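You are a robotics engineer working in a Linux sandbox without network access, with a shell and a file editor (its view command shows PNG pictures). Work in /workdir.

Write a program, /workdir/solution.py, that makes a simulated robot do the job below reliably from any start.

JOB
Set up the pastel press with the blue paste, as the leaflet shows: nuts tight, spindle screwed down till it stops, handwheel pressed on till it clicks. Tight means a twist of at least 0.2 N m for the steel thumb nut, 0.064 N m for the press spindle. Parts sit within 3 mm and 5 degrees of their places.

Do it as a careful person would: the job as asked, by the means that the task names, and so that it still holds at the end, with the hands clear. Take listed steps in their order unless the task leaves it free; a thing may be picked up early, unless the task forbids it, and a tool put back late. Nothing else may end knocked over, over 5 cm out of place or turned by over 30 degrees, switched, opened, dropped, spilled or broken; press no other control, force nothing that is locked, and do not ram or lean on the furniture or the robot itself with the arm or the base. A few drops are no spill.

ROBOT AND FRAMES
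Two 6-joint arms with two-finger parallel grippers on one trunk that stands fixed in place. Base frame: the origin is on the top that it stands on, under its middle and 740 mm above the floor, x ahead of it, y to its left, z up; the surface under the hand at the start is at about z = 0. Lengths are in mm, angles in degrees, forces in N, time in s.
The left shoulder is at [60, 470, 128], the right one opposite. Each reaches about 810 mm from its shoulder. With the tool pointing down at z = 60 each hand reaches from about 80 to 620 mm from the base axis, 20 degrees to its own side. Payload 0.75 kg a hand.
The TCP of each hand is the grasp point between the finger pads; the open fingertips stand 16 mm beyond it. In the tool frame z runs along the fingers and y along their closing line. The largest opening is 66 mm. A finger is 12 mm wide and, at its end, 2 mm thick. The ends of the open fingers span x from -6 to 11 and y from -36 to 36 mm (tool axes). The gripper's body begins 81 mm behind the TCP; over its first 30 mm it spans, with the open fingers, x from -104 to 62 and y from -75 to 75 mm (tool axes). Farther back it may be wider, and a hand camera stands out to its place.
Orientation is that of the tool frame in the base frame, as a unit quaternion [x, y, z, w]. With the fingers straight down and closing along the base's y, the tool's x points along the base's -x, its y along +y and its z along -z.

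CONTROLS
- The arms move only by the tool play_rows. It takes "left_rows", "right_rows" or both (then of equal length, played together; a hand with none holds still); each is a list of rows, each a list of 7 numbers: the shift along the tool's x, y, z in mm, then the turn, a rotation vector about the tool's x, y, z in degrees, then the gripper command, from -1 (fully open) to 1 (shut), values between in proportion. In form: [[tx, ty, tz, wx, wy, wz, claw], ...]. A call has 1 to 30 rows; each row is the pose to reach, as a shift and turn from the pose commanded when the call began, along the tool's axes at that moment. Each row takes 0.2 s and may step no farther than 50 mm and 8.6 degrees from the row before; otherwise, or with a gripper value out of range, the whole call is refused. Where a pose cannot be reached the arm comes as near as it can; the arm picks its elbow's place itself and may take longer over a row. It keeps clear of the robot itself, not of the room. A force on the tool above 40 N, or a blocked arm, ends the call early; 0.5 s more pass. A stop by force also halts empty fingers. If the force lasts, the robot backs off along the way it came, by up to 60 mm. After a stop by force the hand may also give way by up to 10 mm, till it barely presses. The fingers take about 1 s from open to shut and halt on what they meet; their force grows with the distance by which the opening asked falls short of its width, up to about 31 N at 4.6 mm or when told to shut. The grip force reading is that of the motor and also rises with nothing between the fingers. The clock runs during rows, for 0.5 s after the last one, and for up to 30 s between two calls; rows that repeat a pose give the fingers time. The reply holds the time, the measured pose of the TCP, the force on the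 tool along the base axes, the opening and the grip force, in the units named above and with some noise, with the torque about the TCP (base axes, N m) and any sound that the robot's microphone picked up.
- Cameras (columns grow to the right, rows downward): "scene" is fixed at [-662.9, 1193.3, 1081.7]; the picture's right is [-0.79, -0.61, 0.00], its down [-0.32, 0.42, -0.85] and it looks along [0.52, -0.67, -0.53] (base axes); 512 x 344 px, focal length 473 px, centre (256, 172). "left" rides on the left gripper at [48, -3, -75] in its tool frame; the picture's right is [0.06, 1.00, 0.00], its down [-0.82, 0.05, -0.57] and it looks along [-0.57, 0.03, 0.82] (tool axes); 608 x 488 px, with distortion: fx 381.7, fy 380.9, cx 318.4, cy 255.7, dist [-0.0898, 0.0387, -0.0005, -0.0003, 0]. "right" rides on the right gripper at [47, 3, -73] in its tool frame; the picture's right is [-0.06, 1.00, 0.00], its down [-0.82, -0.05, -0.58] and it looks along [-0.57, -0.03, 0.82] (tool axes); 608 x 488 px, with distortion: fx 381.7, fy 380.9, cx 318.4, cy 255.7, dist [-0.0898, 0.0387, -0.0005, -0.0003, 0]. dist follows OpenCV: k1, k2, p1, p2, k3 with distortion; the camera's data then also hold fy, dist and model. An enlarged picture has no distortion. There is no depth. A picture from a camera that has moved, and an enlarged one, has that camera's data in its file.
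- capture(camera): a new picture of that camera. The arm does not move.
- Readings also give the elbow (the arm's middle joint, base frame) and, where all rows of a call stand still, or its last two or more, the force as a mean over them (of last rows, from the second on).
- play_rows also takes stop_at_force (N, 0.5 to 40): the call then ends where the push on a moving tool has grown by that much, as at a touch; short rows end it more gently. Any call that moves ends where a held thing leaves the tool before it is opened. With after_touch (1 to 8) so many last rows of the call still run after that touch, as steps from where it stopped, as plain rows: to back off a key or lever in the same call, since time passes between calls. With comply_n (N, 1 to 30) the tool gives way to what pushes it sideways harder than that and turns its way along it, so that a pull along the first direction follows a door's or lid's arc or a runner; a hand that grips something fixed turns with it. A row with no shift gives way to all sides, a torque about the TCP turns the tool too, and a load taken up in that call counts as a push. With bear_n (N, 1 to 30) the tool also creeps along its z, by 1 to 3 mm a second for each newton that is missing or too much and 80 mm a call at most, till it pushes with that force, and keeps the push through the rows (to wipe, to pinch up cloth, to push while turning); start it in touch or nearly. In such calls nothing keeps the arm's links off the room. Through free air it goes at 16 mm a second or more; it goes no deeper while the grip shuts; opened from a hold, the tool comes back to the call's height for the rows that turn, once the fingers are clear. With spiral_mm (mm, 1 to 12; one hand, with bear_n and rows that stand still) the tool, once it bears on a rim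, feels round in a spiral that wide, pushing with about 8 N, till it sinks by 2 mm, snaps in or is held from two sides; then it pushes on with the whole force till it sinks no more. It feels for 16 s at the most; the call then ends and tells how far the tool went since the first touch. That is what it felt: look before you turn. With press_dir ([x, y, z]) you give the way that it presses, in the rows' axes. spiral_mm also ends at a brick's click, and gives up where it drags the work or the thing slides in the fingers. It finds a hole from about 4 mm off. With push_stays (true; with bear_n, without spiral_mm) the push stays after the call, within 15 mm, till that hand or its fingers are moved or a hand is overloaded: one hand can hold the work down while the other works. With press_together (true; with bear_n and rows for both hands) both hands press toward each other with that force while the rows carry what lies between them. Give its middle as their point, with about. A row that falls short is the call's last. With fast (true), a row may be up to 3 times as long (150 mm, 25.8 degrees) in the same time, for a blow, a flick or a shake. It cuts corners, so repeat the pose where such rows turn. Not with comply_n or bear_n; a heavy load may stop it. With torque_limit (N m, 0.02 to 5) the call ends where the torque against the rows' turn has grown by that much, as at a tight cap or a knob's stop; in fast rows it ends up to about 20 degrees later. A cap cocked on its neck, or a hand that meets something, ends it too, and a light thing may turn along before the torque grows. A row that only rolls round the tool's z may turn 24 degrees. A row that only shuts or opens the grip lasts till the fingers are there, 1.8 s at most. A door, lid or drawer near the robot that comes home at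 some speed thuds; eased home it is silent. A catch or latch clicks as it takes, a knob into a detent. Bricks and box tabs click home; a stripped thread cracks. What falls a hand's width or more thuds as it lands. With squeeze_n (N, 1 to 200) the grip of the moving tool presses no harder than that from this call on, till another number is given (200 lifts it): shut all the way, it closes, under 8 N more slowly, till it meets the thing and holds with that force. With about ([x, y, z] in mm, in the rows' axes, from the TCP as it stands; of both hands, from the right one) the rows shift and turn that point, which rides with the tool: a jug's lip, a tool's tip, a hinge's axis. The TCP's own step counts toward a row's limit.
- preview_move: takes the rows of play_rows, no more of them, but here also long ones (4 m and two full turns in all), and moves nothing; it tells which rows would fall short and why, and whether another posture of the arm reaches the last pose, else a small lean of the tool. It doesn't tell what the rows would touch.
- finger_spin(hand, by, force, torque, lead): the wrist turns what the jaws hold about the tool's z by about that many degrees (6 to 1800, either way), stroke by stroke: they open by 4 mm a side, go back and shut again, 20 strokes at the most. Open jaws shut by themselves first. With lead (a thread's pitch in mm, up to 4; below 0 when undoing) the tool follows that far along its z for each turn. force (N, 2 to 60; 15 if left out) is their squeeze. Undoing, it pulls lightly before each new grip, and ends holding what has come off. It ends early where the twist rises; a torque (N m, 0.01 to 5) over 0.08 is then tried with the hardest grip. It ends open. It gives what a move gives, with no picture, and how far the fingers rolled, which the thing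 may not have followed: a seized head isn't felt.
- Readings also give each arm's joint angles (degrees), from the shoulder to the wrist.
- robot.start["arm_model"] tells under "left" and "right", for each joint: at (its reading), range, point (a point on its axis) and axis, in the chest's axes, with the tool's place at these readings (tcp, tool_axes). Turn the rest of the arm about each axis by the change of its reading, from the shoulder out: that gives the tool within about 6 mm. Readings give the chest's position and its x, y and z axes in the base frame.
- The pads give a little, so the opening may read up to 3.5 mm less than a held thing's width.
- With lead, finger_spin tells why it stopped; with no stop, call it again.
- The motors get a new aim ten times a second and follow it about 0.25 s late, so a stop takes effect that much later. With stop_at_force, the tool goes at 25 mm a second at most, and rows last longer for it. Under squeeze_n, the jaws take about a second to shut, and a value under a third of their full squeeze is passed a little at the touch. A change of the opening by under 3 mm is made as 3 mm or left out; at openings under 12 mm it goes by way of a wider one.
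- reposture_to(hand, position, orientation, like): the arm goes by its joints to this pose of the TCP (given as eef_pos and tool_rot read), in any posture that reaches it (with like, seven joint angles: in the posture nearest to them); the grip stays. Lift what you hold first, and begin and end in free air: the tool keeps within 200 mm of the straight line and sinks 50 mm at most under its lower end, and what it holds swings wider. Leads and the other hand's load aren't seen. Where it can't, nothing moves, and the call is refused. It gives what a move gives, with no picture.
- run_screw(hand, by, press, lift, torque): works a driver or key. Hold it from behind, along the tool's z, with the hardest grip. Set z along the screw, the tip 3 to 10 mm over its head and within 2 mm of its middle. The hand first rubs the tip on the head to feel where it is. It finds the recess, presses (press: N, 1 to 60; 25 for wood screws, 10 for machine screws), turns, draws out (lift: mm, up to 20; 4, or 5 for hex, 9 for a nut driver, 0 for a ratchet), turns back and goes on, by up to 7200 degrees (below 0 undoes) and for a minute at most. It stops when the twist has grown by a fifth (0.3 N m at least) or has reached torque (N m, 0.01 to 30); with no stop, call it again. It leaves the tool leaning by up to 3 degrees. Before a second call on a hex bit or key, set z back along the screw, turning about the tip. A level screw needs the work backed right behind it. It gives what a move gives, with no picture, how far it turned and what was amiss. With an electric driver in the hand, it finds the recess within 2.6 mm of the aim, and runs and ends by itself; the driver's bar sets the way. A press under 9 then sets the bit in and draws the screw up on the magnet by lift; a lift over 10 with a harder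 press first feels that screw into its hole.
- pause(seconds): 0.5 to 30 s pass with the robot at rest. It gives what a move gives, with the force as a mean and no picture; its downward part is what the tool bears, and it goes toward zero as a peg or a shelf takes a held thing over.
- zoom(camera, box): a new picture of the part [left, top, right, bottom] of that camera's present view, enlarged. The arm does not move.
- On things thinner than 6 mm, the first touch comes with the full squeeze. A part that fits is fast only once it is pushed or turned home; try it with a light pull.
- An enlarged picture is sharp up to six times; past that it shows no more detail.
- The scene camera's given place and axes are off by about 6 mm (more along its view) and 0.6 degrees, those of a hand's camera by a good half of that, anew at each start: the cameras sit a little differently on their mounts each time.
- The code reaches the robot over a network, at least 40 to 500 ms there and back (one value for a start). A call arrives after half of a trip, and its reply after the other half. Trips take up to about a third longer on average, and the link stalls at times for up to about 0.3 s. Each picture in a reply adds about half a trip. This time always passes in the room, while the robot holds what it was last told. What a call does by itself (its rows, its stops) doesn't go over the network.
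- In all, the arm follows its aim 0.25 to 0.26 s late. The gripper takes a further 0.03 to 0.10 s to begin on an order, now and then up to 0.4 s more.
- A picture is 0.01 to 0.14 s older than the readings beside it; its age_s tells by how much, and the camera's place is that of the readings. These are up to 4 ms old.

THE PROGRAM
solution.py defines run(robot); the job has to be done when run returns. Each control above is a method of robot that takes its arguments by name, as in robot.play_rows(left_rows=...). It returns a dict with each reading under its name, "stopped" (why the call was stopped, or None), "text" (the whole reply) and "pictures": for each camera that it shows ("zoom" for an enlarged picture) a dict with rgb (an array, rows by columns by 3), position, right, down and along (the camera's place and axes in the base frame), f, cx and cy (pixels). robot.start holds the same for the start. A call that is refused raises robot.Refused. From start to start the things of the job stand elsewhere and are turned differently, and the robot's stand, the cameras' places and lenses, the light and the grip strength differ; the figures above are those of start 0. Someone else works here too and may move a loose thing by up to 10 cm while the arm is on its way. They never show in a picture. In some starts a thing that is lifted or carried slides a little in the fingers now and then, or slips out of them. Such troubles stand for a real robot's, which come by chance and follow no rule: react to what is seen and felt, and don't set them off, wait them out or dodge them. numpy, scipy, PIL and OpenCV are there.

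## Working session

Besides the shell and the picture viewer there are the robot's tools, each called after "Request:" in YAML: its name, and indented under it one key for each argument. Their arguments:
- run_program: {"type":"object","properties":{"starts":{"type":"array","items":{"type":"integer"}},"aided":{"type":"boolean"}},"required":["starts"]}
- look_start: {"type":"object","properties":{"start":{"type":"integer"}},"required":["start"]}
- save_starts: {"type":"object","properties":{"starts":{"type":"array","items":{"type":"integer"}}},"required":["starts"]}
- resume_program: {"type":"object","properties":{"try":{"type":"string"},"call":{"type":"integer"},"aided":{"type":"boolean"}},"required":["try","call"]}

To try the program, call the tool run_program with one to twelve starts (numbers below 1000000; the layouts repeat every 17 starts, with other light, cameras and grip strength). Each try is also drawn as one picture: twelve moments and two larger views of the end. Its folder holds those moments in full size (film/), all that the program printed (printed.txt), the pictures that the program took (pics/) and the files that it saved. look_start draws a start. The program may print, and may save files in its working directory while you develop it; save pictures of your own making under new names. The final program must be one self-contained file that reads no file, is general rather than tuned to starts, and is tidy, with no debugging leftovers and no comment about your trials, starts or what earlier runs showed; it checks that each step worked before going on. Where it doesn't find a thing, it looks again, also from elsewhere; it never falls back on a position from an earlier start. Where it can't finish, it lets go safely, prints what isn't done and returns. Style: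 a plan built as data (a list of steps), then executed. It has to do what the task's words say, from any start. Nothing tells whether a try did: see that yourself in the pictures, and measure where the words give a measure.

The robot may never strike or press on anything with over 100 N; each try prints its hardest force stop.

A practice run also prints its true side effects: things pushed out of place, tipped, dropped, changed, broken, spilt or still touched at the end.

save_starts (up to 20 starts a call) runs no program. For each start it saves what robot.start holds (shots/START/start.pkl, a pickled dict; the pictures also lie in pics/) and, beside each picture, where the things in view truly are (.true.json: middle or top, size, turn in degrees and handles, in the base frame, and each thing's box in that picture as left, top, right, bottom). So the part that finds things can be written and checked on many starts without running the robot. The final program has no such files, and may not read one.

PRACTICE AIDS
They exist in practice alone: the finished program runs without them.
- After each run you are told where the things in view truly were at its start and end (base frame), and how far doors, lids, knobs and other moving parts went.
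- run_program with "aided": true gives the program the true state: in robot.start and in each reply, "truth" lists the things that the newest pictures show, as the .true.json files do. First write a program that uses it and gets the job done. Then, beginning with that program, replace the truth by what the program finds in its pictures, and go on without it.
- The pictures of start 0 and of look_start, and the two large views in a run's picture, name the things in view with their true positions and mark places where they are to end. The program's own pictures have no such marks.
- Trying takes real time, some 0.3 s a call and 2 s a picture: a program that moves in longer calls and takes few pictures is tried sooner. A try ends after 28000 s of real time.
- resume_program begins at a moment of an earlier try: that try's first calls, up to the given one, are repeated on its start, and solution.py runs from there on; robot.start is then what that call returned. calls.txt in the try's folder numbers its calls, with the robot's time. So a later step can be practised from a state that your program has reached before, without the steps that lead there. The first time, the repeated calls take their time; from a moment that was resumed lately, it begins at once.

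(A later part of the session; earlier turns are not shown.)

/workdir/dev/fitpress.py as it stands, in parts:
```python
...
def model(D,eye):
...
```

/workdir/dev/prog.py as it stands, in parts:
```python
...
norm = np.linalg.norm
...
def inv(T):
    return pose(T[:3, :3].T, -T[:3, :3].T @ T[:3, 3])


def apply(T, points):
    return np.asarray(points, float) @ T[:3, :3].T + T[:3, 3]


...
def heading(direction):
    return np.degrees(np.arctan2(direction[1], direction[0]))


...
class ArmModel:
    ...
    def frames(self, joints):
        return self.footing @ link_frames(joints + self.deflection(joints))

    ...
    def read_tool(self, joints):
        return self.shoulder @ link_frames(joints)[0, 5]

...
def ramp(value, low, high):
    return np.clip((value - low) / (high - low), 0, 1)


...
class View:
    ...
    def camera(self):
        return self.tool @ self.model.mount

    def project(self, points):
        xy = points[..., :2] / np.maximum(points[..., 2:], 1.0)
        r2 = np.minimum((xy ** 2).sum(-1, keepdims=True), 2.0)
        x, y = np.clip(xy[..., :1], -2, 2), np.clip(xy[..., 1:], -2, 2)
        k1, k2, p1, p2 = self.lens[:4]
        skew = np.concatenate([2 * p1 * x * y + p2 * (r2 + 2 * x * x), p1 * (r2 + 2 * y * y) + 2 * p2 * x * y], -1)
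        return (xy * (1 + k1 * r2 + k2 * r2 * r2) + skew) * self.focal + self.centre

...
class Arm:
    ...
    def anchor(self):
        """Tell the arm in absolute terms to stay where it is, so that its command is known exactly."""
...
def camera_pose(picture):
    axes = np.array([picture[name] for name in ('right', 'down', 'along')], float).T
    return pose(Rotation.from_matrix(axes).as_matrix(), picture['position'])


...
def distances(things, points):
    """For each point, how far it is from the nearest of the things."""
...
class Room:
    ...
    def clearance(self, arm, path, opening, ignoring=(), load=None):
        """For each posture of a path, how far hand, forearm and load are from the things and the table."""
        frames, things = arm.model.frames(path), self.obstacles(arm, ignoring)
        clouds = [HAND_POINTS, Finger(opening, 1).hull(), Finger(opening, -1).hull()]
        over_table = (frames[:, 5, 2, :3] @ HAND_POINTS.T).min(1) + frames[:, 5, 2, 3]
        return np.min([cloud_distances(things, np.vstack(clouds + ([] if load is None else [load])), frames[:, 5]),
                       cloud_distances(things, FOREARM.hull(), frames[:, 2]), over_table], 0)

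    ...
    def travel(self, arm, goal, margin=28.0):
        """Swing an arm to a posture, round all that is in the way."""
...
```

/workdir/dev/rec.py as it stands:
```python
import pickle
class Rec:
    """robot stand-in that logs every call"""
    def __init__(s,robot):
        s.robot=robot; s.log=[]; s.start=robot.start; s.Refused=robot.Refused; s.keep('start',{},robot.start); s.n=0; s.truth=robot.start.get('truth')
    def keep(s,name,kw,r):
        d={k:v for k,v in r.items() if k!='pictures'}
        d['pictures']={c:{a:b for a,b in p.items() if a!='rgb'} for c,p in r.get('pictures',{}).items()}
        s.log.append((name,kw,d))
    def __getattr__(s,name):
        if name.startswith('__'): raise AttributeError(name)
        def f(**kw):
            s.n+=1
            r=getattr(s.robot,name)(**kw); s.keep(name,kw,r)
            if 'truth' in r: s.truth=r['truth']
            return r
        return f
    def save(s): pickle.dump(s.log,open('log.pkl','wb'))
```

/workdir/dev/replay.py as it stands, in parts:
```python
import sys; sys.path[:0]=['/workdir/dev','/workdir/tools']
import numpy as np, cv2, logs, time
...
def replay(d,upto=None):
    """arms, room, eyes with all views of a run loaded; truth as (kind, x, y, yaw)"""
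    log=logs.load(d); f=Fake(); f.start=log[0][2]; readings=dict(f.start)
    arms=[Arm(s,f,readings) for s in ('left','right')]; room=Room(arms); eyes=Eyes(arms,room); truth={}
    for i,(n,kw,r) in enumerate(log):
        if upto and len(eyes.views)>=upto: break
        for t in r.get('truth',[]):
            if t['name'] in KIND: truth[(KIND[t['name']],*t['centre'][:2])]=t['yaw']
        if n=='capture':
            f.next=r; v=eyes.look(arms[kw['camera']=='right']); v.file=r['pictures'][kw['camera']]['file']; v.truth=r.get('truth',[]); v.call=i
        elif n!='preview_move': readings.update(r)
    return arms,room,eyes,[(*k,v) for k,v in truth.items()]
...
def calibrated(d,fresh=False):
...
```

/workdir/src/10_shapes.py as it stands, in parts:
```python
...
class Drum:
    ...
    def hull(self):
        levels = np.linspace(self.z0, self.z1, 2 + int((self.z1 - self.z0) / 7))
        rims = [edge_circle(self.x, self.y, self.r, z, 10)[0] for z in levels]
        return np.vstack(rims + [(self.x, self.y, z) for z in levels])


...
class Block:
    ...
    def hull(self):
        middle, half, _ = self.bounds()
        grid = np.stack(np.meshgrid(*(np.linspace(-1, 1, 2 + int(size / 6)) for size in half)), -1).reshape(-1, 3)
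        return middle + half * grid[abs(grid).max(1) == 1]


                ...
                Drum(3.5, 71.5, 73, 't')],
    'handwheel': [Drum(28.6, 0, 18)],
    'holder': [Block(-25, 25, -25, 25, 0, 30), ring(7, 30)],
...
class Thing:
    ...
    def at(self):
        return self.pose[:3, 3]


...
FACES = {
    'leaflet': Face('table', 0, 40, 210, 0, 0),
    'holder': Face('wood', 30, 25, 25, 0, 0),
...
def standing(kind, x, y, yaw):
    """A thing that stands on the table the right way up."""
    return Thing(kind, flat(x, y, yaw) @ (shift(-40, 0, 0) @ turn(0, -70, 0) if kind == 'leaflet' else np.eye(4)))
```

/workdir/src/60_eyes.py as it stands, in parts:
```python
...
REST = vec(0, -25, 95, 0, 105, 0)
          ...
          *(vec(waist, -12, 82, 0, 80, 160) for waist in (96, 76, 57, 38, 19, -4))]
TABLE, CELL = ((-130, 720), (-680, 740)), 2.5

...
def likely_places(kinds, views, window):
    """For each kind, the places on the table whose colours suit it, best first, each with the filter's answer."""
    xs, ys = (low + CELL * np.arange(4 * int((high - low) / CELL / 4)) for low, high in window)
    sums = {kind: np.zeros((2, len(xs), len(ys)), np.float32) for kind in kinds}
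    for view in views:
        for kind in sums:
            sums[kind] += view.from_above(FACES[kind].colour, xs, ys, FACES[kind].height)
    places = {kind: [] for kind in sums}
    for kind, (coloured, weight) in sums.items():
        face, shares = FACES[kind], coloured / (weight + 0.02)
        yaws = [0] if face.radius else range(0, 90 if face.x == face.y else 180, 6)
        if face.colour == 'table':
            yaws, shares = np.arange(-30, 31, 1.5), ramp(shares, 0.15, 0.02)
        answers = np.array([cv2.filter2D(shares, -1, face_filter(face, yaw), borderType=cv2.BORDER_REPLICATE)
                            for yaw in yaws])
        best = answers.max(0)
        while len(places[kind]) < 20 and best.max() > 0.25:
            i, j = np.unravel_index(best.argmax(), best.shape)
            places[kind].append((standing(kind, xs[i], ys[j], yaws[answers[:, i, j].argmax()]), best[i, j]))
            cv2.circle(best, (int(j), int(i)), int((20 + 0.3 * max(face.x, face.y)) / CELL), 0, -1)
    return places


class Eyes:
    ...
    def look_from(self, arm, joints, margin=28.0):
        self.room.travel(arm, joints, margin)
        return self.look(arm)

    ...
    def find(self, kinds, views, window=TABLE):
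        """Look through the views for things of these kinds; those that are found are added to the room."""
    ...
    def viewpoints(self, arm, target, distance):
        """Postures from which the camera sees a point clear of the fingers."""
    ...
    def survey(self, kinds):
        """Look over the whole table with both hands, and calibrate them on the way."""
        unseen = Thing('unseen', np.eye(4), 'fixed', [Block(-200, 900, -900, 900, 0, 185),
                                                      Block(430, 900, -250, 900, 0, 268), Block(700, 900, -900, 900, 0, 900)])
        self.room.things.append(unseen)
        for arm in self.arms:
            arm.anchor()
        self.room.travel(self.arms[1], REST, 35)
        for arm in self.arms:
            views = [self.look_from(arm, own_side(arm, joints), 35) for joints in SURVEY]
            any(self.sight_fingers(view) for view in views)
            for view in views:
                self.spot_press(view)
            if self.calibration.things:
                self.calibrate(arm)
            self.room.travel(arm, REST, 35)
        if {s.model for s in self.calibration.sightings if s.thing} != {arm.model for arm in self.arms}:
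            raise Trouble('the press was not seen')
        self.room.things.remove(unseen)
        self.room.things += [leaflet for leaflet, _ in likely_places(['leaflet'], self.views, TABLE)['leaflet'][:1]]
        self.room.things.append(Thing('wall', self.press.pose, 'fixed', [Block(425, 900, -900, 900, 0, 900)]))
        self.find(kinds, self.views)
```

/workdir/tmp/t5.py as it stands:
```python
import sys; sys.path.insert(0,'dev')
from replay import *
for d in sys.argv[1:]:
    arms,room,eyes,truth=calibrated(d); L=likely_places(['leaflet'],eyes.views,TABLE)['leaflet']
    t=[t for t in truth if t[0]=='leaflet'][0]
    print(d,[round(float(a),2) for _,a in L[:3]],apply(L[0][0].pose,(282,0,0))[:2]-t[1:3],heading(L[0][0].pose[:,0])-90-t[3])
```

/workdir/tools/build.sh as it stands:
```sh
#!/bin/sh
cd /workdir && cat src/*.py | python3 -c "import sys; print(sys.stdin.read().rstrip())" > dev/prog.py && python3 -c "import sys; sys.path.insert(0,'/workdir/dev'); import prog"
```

View /workdir/tmp/a.png

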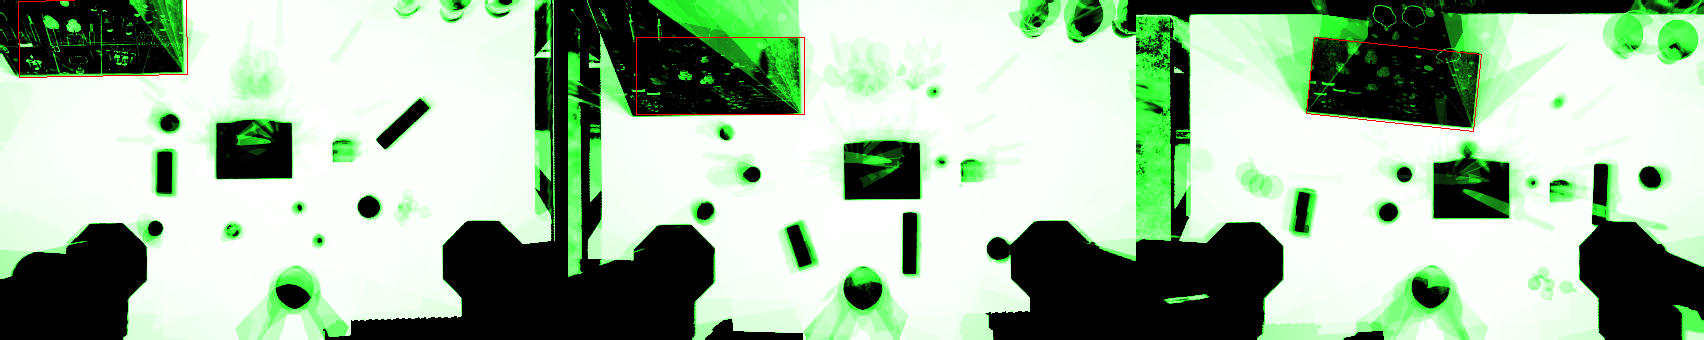

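```bash
cd /workdir && sed -i "s/'leaflet': Face('table', 0, 40, 210, 0, 0)/'leaflet': Face('table', 0, 8, 210, 0, 0)/; s/shift(-40, 0, 0) @ turn(0, -70, 0)/shift(-10, 0, 0) @ turn(0, -70, 0)/" src/10_shapes.py && python3 - <<'EOF'
s=open('/workdir/src/60_eyes.py').read()
s=s.replace("ramp(shares, 0.15, 0.02)","ramp(shares, 0.7, 0.3)")
s=s.replace("TABLE, CELL = ((-130, 720), (-680, 740)), 2.5","TABLE, TABLE_BACK, CELL = ((-130, 720), (-680, 620)), ((330, 660), (-400, 780)), 2.5")
s=s.replace("""        self.room.things += [leaflet for leaflet, _ in likely_places(['leaflet'], self.views, TABLE)['leaflet'][:1]]
""","""        for leaflet, _ in likely_places(['leaflet'], self.views, TABLE_BACK)['leaflet'][:1]:
            self.room.things.append(leaflet)
""")
open('/workdir/src/60_eyes.py','w').write(s)
EOF
sed -i 's/eyes.views,TABLE)/eyes.views,TABLE_BACK)/' tmp/t5.py; tools/build.sh; python3 tmp/t5.py runs/015_start{0,1,2,3} & python3 tmp/t5.py runs/015_start{6,7,14,16}; wait
cat > solution.py <<'EOF'
import sys; sys.path.insert(0,'/workdir/dev')
from replay import *
from rec import Rec
PARTS=['holder','tray','die','barrel','slug','piston','yoke','nut','nut','spindle','handwheel']
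def run(robot):
    r=Rec(robot); readings=dict(r.start)
    arms,room,eyes,truth=calibrated('/workdir/runs/015_start1')
    for a in arms: a.robot=r; a.readings=readings; a.anchor()
    room.things.append(likely_places(['leaflet'],eyes.views,TABLE_BACK)['leaflet'][0][0]); found=eyes.find(PARTS,eyes.views); shots=[]
    def shoot(a,th,target,size,q):
        v=eyes.look_from(a,q); c=v.project(apply(inv(v.camera),target)); h=max(41,size*381/norm(v.camera[:3,3]-target))
        c=np.clip(c,(h*1.246,h),(608-h*1.246,488-h))
        p=r.zoom(camera=a.side,box=[int(x) for x in (c[0]-h*1.246,c[1]-h,c[0]+h*1.246,c[1]+h)])['pictures']['zoom']
        cam=v.camera@inv(a.model.read_tool(v.joints)@a.model.read_mount)@camera_pose(p)
        shots.append((th.kind,th.pose,cam,p))
    try:
        for th in found+[eyes.press]:
            a=arms[int(th.at[1]<0)]; top=max(s.z1 for s in th.solids); target=th.at+(0,0,top/2)
            size=norm(np.vstack([s.hull() for s in th.solids])-(0,0,top/2),axis=1).max()*1.05
            if th.kind=='press': target=apply(th.pose,(-40,0,25)); size=50
            o=eyes.viewpoints(a,target,210); o=o[room.clearance(a,o,66)>25]
            cams=a.model.frames(o)[:,5]@a.model.mount; el=np.degrees(np.arcsin((cams[:,2,3]-target[2])/210))
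            others=[t for t in room.things if t is not th]
            free=np.array([distances(others,np.linspace(c[:3,3],target,20)).min()>22 for c in cams])
            az=np.array([abs(heading(target-c[:3,3])) for c in cams])*(th.kind=='press')
            for want in (15,55): shoot(a,th,target,size,o[np.argmin(abs(el-want)+30*~free+az)])
            if th.kind in ('holder','piston'): room.travel(a,REST)
    finally: r.save(); pickle.dump(shots,open('shots.pkl','wb'))
EOF
```

```text
runs/015_start6 [0.48, 0.38, 0.37] [1.42 9.26] 0.5
runs/015_start7 [0.5, 0.39, 0.38] [-1.32 -0.22] 0.5
runs/015_start14 [0.5, 0.38, 0.35] [2.92 0.26] 0.5
runs/015_start16 [0.47, 0.38, 0.35] [-2.58  8.26] 1.5
runs/015_start0 [0.47, 0.39, 0.37] [ 4.48 13.46] 0.0
runs/015_start1 [0.49, 0.39, 0.37] [-2.08 -0.76] 0.5
runs/015_start2 [0.52, 0.4, 0.38] [1.68 0.78] 0.5
runs/015_start3 [0.52, 0.4, 0.39] [-2.67  1.48] 0.0
```

Request:
resume_program:
  try: "015_start1"
  call: 65
  aided: true

```text
start 1: the program ran to its end; ended at 366 s after 81 calls; force stops 0; side effects: none; picture: runs/016_start1/film.png
truly, at the start (base frame, mm): catch tray middle [369.0, 274.0, 8.0], turned -6.0 degrees; brass die middle [349.0, 76.0, 16.0], turned 42.0 degrees; steel barrel middle [223.0, 390.0, 35.0], turned 155.0 degrees; blue paste slug middle [261.0, 198.0, 23.0], turned 21.0 degrees; white piston middle [125.0, 202.0, 16.0], turned -70.0 degrees; red yoke middle [166.0, -222.0, 11.0], turned 14.0 degrees; steel thumb nut middle [373.0, -314.0, 8.0], turned 42.0 degrees; steel thumb nut middle [207.0, -383.0, 8.0], turned -99.0 degrees; press spindle middle [414.0, -99.0, 37.0], turned -129.0 degrees; black handwheel middle [415.0, -184.0, 9.0], turned -95.0 degrees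; press leaflet middle [611.0, 231.0, 133.0], turned -92.0 degrees
truly, at the end (base frame, mm): catch tray middle [369.0, 274.0, 8.0], turned -6.0 degrees; brass die middle [349.0, 76.0, 16.0], turned 42.0 degrees; steel barrel middle [223.0, 390.0, 35.0], turned 155.0 degrees; blue paste slug middle [261.0, 198.0, 23.0], turned 21.0 degrees; white piston middle [125.0, 202.0, 16.0], turned -70.0 degrees; red yoke middle [166.0, -222.0, 11.0], turned 14.0 degrees; steel thumb nut middle [373.0, -314.0, 8.0], turned 42.0 degrees; press spindle middle [414.0, -99.0, 37.0], turned -129.0 degrees; black handwheel middle [415.0, -184.0, 9.0], turned -95.0 degrees; press leaflet middle [611.0, 231.0, 133.0], turned -92.0 degrees
```

```bash
cd /workdir && ls . src dev tools tmp runs && wc -l src/*.py dev/*.py && cat src/00_head.py src/10_shapes.py src/20_kin.py
```

```text
.:
dev
pics
runs
shots
solution.py
src
start0
tmp
tools

dev:
__pycache__
fiterr.py
fiterr2.py
fitfinger.py
fitpress.py
kin0.py
lib0.py
logs.py
prog.py
rec.py
replay.py
scenepress.py
vis0.py

runs:
002_start0
003_start0
004_start0
005_start0
006_start0
007_start0
008_start0
008_start18
009_start0
010_start0
011_start0
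012_start0
013_start0
014_start0
014_start12
014_start6
015_start0
015_start1
015_start11
015_start12
015_start14
015_start16
015_start2
015_start3
015_start5
015_start6
015_start7
015_start8
016_start1

src:
00_head.py
10_shapes.py
20_kin.py
30_view.py
40_calib.py
50_arm.py
55_room.py
60_eyes.py

tmp:
a.png
o1.txt
o2.txt
pl.py
poses0.pkl
press.pkl
t1.py
t2.py
t3.py
t4.py
t5.py

tools:
build.sh
mont.py
plot.py
    86 src/00_head.py
   195 src/10_shapes.py
   130 src/20_kin.py
   191 src/30_view.py
    77 src/40_calib.py
   134 src/50_arm.py
   142 src/55_room.py
   203 src/60_eyes.py
    39 dev/fiterr.py
    32 dev/fiterr2.py
    33 dev/fitfinger.py
    87 dev/fitpress.py
    17 dev/kin0.py
    73 dev/lib0.py
    14 dev/logs.py
  1156 dev/prog.py
    18 dev/rec.py
    58 dev/replay.py
    19 dev/scenepress.py
    64 dev/vis0.py
  2768 total
"""Set up the pastel press with the blue paste, in the leaflet's order.

The arms' readings are off by degrees, so both arms are first calibrated on the press itself.
Every part is then found by colour, measured by fitting its outline, and put in place by the
steps listed in PLAN. Lengths are in mm, angles in degrees, poses are 4 x 4 matrices.
"""
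from collections import namedtuple
from dataclasses import dataclass, field
from functools import lru_cache

import cv2
import numpy as np
from scipy.spatial.transform import Rotation


class Trouble(Exception):
    """Something did not go as intended; the step may be tried again."""


# ---------------------------------------------------------------- geometry

UP = np.array([0.0, 0.0, 1.0])
norm = np.linalg.norm


def vec(*values):
    return np.array(values, float)


def pose(R=None, p=(0, 0, 0)):
    T = np.eye(4)
    T[:3, 3] = p
    if R is not None:
        T[:3, :3] = R
    return T


def shift(x, y, z):
    return pose(None, (x, y, z))


def turn(x, y, z):
    return pose(cv2.Rodrigues(np.radians(vec(x, y, z)))[0])


def twist(x):
    return shift(*x[:3]) @ turn(*x[3:])


def untwist(T):
    return np.r_[T[:3, 3], Rotation.from_matrix(T[:3, :3]).as_rotvec(degrees=True)]


def inv(T):
    return pose(T[:3, :3].T, -T[:3, :3].T @ T[:3, 3])


def apply(T, points):
    return np.asarray(points, float) @ T[:3, :3].T + T[:3, 3]


def flat(x, y, yaw, z=0.0):
    return shift(x, y, z) @ turn(0, 0, yaw)


def raised(T, height):
    return shift(0, 0, height) @ T


def heading(direction):
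    return np.degrees(np.arctan2(direction[1], direction[0]))


def tilt(T):
    return np.degrees(np.arccos(np.clip(T[2, 2], -1, 1)))


def wrap(angle, period=360.0):
    return (angle + period / 2) % period - period / 2


def between(start, end, share):
    """The pose that lies the given share of the straight way from start to end."""
    return start @ twist(untwist(inv(start) @ end) * share)


# ---------------------------------------------------------------- shapes

def edge_line(a, b, step):
    a, b = np.asarray(a, float), np.asarray(b, float)
    n = max(2, int(norm(b - a) / step))
    return a + ((np.arange(n) + 0.5) / n)[:, None] * (b - a), np.tile((b - a) / norm(b - a), (n, 1))


def edge_circle(x, y, r, z, step):
    a = np.linspace(0, 2 * np.pi, max(12, int(2 * np.pi * r / step)), endpoint=False)
    return np.c_[x + r * np.cos(a), y + r * np.sin(a), z + 0 * a], np.c_[-np.sin(a), np.cos(a), 0 * a]


def crosses(planes, points, rays):
    """Which of the stretches points .. points + rays pass through the convex body n . p < d."""
    rate = rays @ planes[:, :3].T
    at = (planes[:, 3] - points @ planes[:, :3].T) / np.where(abs(rate) < 1e-9, 1e-9, rate)
    return np.where(rate <= -1e-9, at, 0).max(1, initial=0) < np.where(rate > -1e-9, at, 1).min(1, initial=1)


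@dataclass(frozen=True)
class Drum:
    """An upright cylinder. Its drawn edges: t(op rim), b(ottom rim), s(ides)."""
    r: float
    z0: float
    z1: float
    drawn: str = 'tbs'
    x: float = 0.0
    y: float = 0.0

    def edges(self, eye, step):
        lines = [edge_circle(self.x, self.y, self.r, z, step)
                 for letter, z in (('t', self.z1), ('b', self.z0)) if letter in self.drawn]
        away = eye[:2] - (self.x, self.y)
        if 's' in self.drawn and norm(away) > self.r * 1.05:
            for sign in (1, -1):
                a = np.arctan2(away[1], away[0]) + sign * np.arccos(self.r / norm(away))
                x, y = self.x + self.r * np.cos(a), self.y + self.r * np.sin(a)
                lean = norm(away) / norm(eye - (self.x, self.y, self.z1))
                lines.append(edge_line((x, y, self.z0), (x, y, self.z1), step / lean))
        return lines

    def hides(self, points, rays):
        if self.z1 - self.z0 < 0.7:
            return np.zeros(len(points), bool)
        off = points[:, :2] - (self.x, self.y)
        a, b = (rays[:, :2] ** 2).sum(1) + 1e-9, (off * rays[:, :2]).sum(1)
        root = np.sqrt(np.maximum(b * b - a * ((off ** 2).sum(1) - (self.r - 0.3) ** 2), 0))
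        ends = (vec(self.z0 + 0.3, self.z1 - 0.3) - points[:, 2:]) / (rays[:, 2:] + 1e-9)
        enter, leave = np.maximum((-b - root) / a, ends.min(1)), np.minimum((-b + root) / a, ends.max(1))
        return np.maximum(enter, 0) < np.minimum(leave, 1)

    def bounds(self):
        """Middle, half sizes and the radius by which the outline is rounded."""
        return vec(self.x, self.y, (self.z0 + self.z1) / 2), vec(0, 0, (self.z1 - self.z0) / 2), self.r

    def hull(self):
        levels = np.linspace(self.z0, self.z1, 2 + int((self.z1 - self.z0) / 7))
        rims = [edge_circle(self.x, self.y, self.r, z, 10)[0] for z in levels]
        return np.vstack(rims + [(self.x, self.y, z) for z in levels])


@dataclass(frozen=True)
class Block:
    """A box. Its drawn edges: t(op), b(ottom), s(ides), or the o(utline) of a box with rounded edges."""
    x0: float
    x1: float
    y0: float
    y1: float
    z0: float
    z1: float
    drawn: str = 'tbs'

    def corners(self):
        return np.array([(self.x0, self.y0), (self.x1, self.y0), (self.x1, self.y1), (self.x0, self.y1)], float)

    def edges(self, eye, step):
        lines = []
        for a, b in zip(self.corners(), np.roll(self.corners(), -1, 0)):
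            along = (b - a) / norm(b - a)
            if 's' in self.drawn:
                lines.append(edge_line((*a, self.z0), (*a, self.z1), step))
            levels = [vec(0, 0, z) for letter, z in (('t', self.z1), ('b', self.z0)) if letter in self.drawn]
            if 'o' in self.drawn:
                out, r = vec(along[1], -along[0]), 1.5
                before = (eye[:2] - a) @ out
                grazing = vec(eye[2], -before) / np.hypot(eye[2], before)
                levels.append(vec(*out * r * (grazing[0] - 1), (r if before > -r else self.z1 - r) + r * grazing[1]))
            lines += [edge_line(vec(*a + 3 * along, 0) + level, vec(*b - 3 * along, 0) + level, step)
                      for level in levels]
        return lines

    def hides(self, points, rays):
        reach = vec(self.x1, self.y1, self.z1, -self.x0, -self.y0, -self.z0) - 0.3
        return crosses(np.c_[np.r_[np.eye(3), -np.eye(3)], reach], points, rays)

    def bounds(self):
        low, high = vec(self.x0, self.y0, self.z0), vec(self.x1, self.y1, self.z1)
        return (low + high) / 2, (high - low) / 2, 0.0

    def hull(self):
        middle, half, _ = self.bounds()
        grid = np.stack(np.meshgrid(*(np.linspace(-1, 1, 2 + int(size / 6)) for size in half)), -1).reshape(-1, 3)
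        return middle + half * grid[abs(grid).max(1) == 1]


@dataclass(frozen=True)
class Finger:
    """One finger in the tool frame, at the given opening."""
    opening: float
    sign: int

    def edges(self, eye, step):
        ends = (((7.6, -0.12, 16.3), (-0.2, -0.12, 16.3)), ((9.0, 2.92, 14.3), (13.1, 11.44, -5.7)),
                ((-1.96, 0.08, 14.3), (-15.68, 3.92, -23.7)))
        return [edge_line(*(np.add(pair, (0, self.opening / 2, 0)) * (1, self.sign, 1)), 1.0) for pair in ends]

    def hides(self, points, rays):
        planes = np.array([(0, 0, 1, 17.2), (1, 0, 0.25, 13.5), (-1, 0, 0.361, 8.1), (0, -1, -0.1, -0.8),
                           (0, 1, 0.43, 10.0), (0, 0, -1, 60)])
        mirror = (1, self.sign, 1)
        return crosses(planes, points * mirror - (0, self.opening / 2, 0), rays * mirror)

    def hull(self):
        return np.array([(x, self.sign * (self.opening / 2 + y), z) for z in (16, 10, 3, -5, -14, -24, -35, -46, -56, -66)
                         for x in np.linspace(max(0.361 * z - 8, -27), min(13.5 - 0.25 * z, 27), 3 if z > -20 else 5)
                         for y in np.linspace(0, min(9.7 - 0.4 * z, 30), 2 if z > -20 else 4)])


def ring(r, z, x=0.0, y=0.0):
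    return Drum(r, z, z, 't', x, y)


POST_Y, PLATE_Z, BRIDGE_Z, SHOULDER_Z, STUD_Z = 58.1, 8.0, 50.0, 156.0, 184.0

SHAPES = {
    'press': [Block(-90, 50.1, -95.1, 95.1, 0, 7.8, 'o'), Block(-38, 38, -73, 73, 0, 41, ''),
              Block(-40, 40, -75, 75, 40, 49.5, 't'), ring(11.4, 49.5),
              *[Drum(7.9, 49.5, SHOULDER_Z, 'ts', 0, y) for y in (-POST_Y, POST_Y)],
              *[Drum(3.8, SHOULDER_Z, STUD_Z - 3, 's', 0, y) for y in (-POST_Y, POST_Y)],
              *[Drum(3, STUD_Z - 3, STUD_Z, '', 0, y) for y in (-POST_Y, POST_Y)],
              *[ring(4.15, 8.1, x, y) for x in (-78.1, 38.5) for y in (-84.2, 84.2)]],
    'tray': [Block(-55, 55, -25.5, 25.5, 0, 16, 't')],
    'die': [Drum(10, 0, 12, 's'), Drum(25, 12, 20), Drum(19.7, 20, 30), Drum(17.7, 30, 32, 't'), ring(10.6, 32)],
    'barrel': [Drum(24.6, 0, 70), ring(20.6, 70)],
    'slug': [Drum(16, 0, 3, ''), Drum(19, 3, 43), Drum(16, 43, 46, 't')],
    'piston': [Drum(17.5, 0, 2, ''), Drum(19.5, 2, 18), Drum(10.5, 18, 31.5, 'ts')],
    'yoke': [Block(-75, 75, -17, 17, 0, 16), Drum(13.5, 16, 22), ring(6.4, 22), ring(5, 16, -58), ring(5, 16, 58)],
    'nut': [Drum(8, 0, 3, ''), Drum(13.6, 3, 14, 'bs'), Drum(13, 14, 15, 't'), ring(4.3, 15)],
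    'spindle': [Drum(4.5, 0, 8, 's'), Drum(5.6, 8, 46, 's'), Drum(13.6, 46, 60), Drum(5, 60, 71.5, 's'),
                Drum(3.5, 71.5, 73, 't')],
    'handwheel': [Drum(28.6, 0, 18)],
    'holder': [Block(-25, 25, -25, 25, 0, 30), ring(7, 30)],
    'leaflet': [Block(0, 285, -213, 213, -120, 0)],
}


@dataclass(eq=False)
class Thing:
    """Something in the room. state: 'fixed', 'loose' (on the table), 'held' or 'fitted' (on the press)."""
    kind: str
    pose: np.ndarray
    state: str = 'loose'
    solids: list = field(default_factory=list)

    def __post_init__(self):
        self.solids = self.solids or SHAPES[self.kind]

    @property
    def at(self):
        return self.pose[:3, 3]


# The face by which each thing is found from above: a rectangle of half sizes x, y, grown by a radius.
Face = namedtuple('Face', 'colour height x y radius hole')
FACES = {
    'leaflet': Face('table', 0, 8, 210, 0, 0),
    'holder': Face('wood', 30, 25, 25, 0, 0),
    'tray': Face('plain', 8, 53, 24, 0, 0),
    'die': Face('brass', 20, 0, 0, 25, 0),
    'barrel': Face('grey', 70, 0, 0, 24.6, 20.6),
    'slug': Face('blue', 35, 0, 0, 19, 0),
    'piston': Face('grey', 19, 0, 0, 19.5, 0),
    'yoke': Face('red', 16, 75, 17, 0, 0),
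    'nut': Face('grey', 15, 0, 0, 13, 4.3),
    'spindle': Face('grey', 60, 0, 0, 13.5, 0),
    'handwheel': Face('black', 14, 0, 0, 28.6, 0),
}


def standing(kind, x, y, yaw):
    """A thing that stands on the table the right way up."""
    return Thing(kind, flat(x, y, yaw) @ (shift(-10, 0, 0) @ turn(0, -70, 0) if kind == 'leaflet' else np.eye(4)))


# ---------------------------------------------------------------- arm model

SHOULDERS = {'left': vec(60, 470, 127.7), 'right': vec(60, -470, 127.7)}
LINKS = np.array([(0, 0, 0), (0, 0, 0), (59.55, 0, 300.1), (0, 0, 200), (0, 0, 100), (0, 0, 199.5)])
JOINT_AXES = (2, 1, 1, 2, 1, 2)
LOWEST, HIGHEST = vec(-170, -95, 27, -120, 14, -171), vec(170, 67, 168, 120, 124.5, 171)
LINK_MASSES = ((1, (20, 0, 200), 0.8), (2, (0, 0, 105), 0.3), (3, (0, 0, 50), 0.4), (5, (0, 0, -100), 0.9))


def link_frames(joints):
    """The six link frames (the last is the tool) about the shoulder, for each row of joint angles."""
    angles = np.radians(np.atleast_2d(joints))
    frames = np.tile(np.eye(4), (len(angles), 6, 1, 1))
    frames[:, :, :3, 3] = LINKS
    for i, axis in enumerate(JOINT_AXES):
        a, b = (axis + 1) % 3, (axis + 2) % 3
        frames[:, i, a, a] = frames[:, i, b, b] = np.cos(angles[:, i])
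        frames[:, i, b, a], frames[:, i, a, b] = np.sin(angles[:, i]), -np.sin(angles[:, i])
        if i:
            frames[:, i] = frames[:, i - 1] @ frames[:, i]
    return frames


def solve_joints(tools):
    """Joint angles, elbow up, for tool poses about the shoulder; out of reach the arm is left straight."""
    wrist = tools[:, :3, 3] - LINKS[5, 2] * tools[:, :3, 2]
    upper, lower, knee = norm(LINKS[2]), 300.0, np.arctan2(LINKS[2, 0], LINKS[2, 2])
    bend = np.arccos(np.clip(((wrist ** 2).sum(1) - upper ** 2 - lower ** 2) / (2 * upper * lower), -1, 1))
    joints = np.zeros((len(tools), 6))
    joints[:, 0] = np.arctan2(wrist[:, 1], wrist[:, 0])
    joints[:, 1] = (np.arctan2(norm(wrist[:, :2], axis=1), wrist[:, 2]) - knee
                    - np.arctan2(lower * np.sin(bend), upper + lower * np.cos(bend)))
    joints[:, 2] = bend + knee
    R = link_frames(np.degrees(joints))[:, 2, :3, :3].transpose(0, 2, 1) @ tools[:, :3, :3]
    joints[:, 3] = np.arctan2(R[:, 1, 2], R[:, 0, 2])
    joints[:, 4] = np.arccos(np.clip(R[:, 2, 2], -1, 1))
    joints[:, 5] = np.arctan2(R[:, 2, 1], -R[:, 2, 0])
    return np.degrees(joints)


def joint_room(joints):
    """Degrees left to the nearest joint limit; below zero where a posture cannot be taken."""
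    camera_to_forearm = np.maximum(97 - joints[..., 4], 143 - abs(joints[..., 5]))
    return np.minimum(np.minimum(joints - LOWEST, HIGHEST - joints).min(-1), camera_to_forearm)


def turning_effect(axes, origins, point):
    """Columns of shift and turn of a point for one degree about each of the axes."""
    return np.c_[np.radians(np.cross(axes, point - origins)), axes].T


def frame_effect(frame, point):
    """Columns of shift and turn of a point for a unit twist of the frame that carries it."""
    return np.c_[np.r_[frame[:3, :3], np.zeros((3, 3))], turning_effect(frame[:3, :3].T, frame[:3, 3], point)]


def joint_effect(frames, point):
    return turning_effect(frames[range(6), :3, JOINT_AXES], frames[:, :3, 3], point)


def gravity_torques(joints):
    frames = link_frames(joints)
    torques = np.zeros((len(frames), 6))
    for link, centre, mass in LINK_MASSES:
        levers = (frames[:, link] @ vec(*centre, 1))[:, None, :3] - frames[:, :link + 1, :3, 3]
        axes = frames[:, range(link + 1), :3, JOINT_AXES[:link + 1]].transpose(1, 0, 2)
        torques[:, :link + 1] += (axes[..., 1] * levers[..., 0] - axes[..., 0] * levers[..., 1]) * mass * 9.81e-3
    return torques


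class ArmModel:
    """Where tool and camera truly are for given motor angles.

    errors has a row each for joint zeros, sag per N m, joint scale, the arm's footing and the camera's mount.
    """
    SPREAD = np.array([(1.5, 1, 1, 4, 2, 5), (0, .05, .1, .3, .3, 0), (.002,) * 6, (3, 4, 2, .35, .35, 0),
                       (2.2, 2.2, 6, .25, .25, .25)]) + 1e-6
    MIDDLE = vec(0, 10, 70, 0, 100, 0)

    def __init__(self, side, mount):
        self.shoulder = shift(*SHOULDERS[side])
        self.read_mount = mount
        self.errors = np.zeros((5, 6))

    @property
    def footing(self):
        return self.shoulder @ twist(self.errors[3])

    @property
    def mount(self):
        return self.read_mount @ twist(self.errors[4])

    def deflection(self, joints):
        return self.errors[0] + self.errors[1] * gravity_torques(joints) + self.errors[2] * (joints - self.MIDDLE)

    def frames(self, joints):
        return self.footing @ link_frames(joints + self.deflection(joints))

    def tool(self, joints):
        return self.frames(joints)[0, 5]

    def read_tool(self, joints):
        return self.shoulder @ link_frames(joints)[0, 5]

    def joints_for(self, tools):
        """Motor angles that truly bring the tool to a pose, or to each of many."""
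        tools = np.asarray(tools)
        true = solve_joints(inv(self.footing) @ tools.reshape(-1, 4, 4))
        return (true - self.deflection(true - self.errors[0])).reshape(*tools.shape[:-2], 6)

    def sharpened(self, joints, read_tool, trust=1.0):
        """Rounded joint readings, improved with the tool pose that was read."""
        joints, rounded = joints.copy(), joints
        weights = vec(1, 1, 1, 9, 9, 9)
        for _ in range(2):
            frames = self.shoulder @ link_frames(joints)[0]
            J = joint_effect(frames, frames[5, :3, 3])
            miss = np.r_[(read_tool - frames[5])[:3, 3], untwist(read_tool @ inv(frames[5]))[3:]]
            joints += np.linalg.solve(J.T * weights @ J + 9 * trust * np.eye(6),
                                      J.T @ (weights * miss) + 9 * trust * (rounded - joints))
        return joints

    def error_effect(self, joints, point, in_hand):
        """How a point that rides with the camera moves with each entry of errors."""
        frames = self.frames(joints)[0]
        J = joint_effect(frames, point)
        arm = np.c_[J, J * gravity_torques(joints), J * (joints - self.MIDDLE), frame_effect(self.footing, point)]
        return np.c_[arm * (not in_hand), frame_effect(frames[5] @ self.mount, point)]
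```

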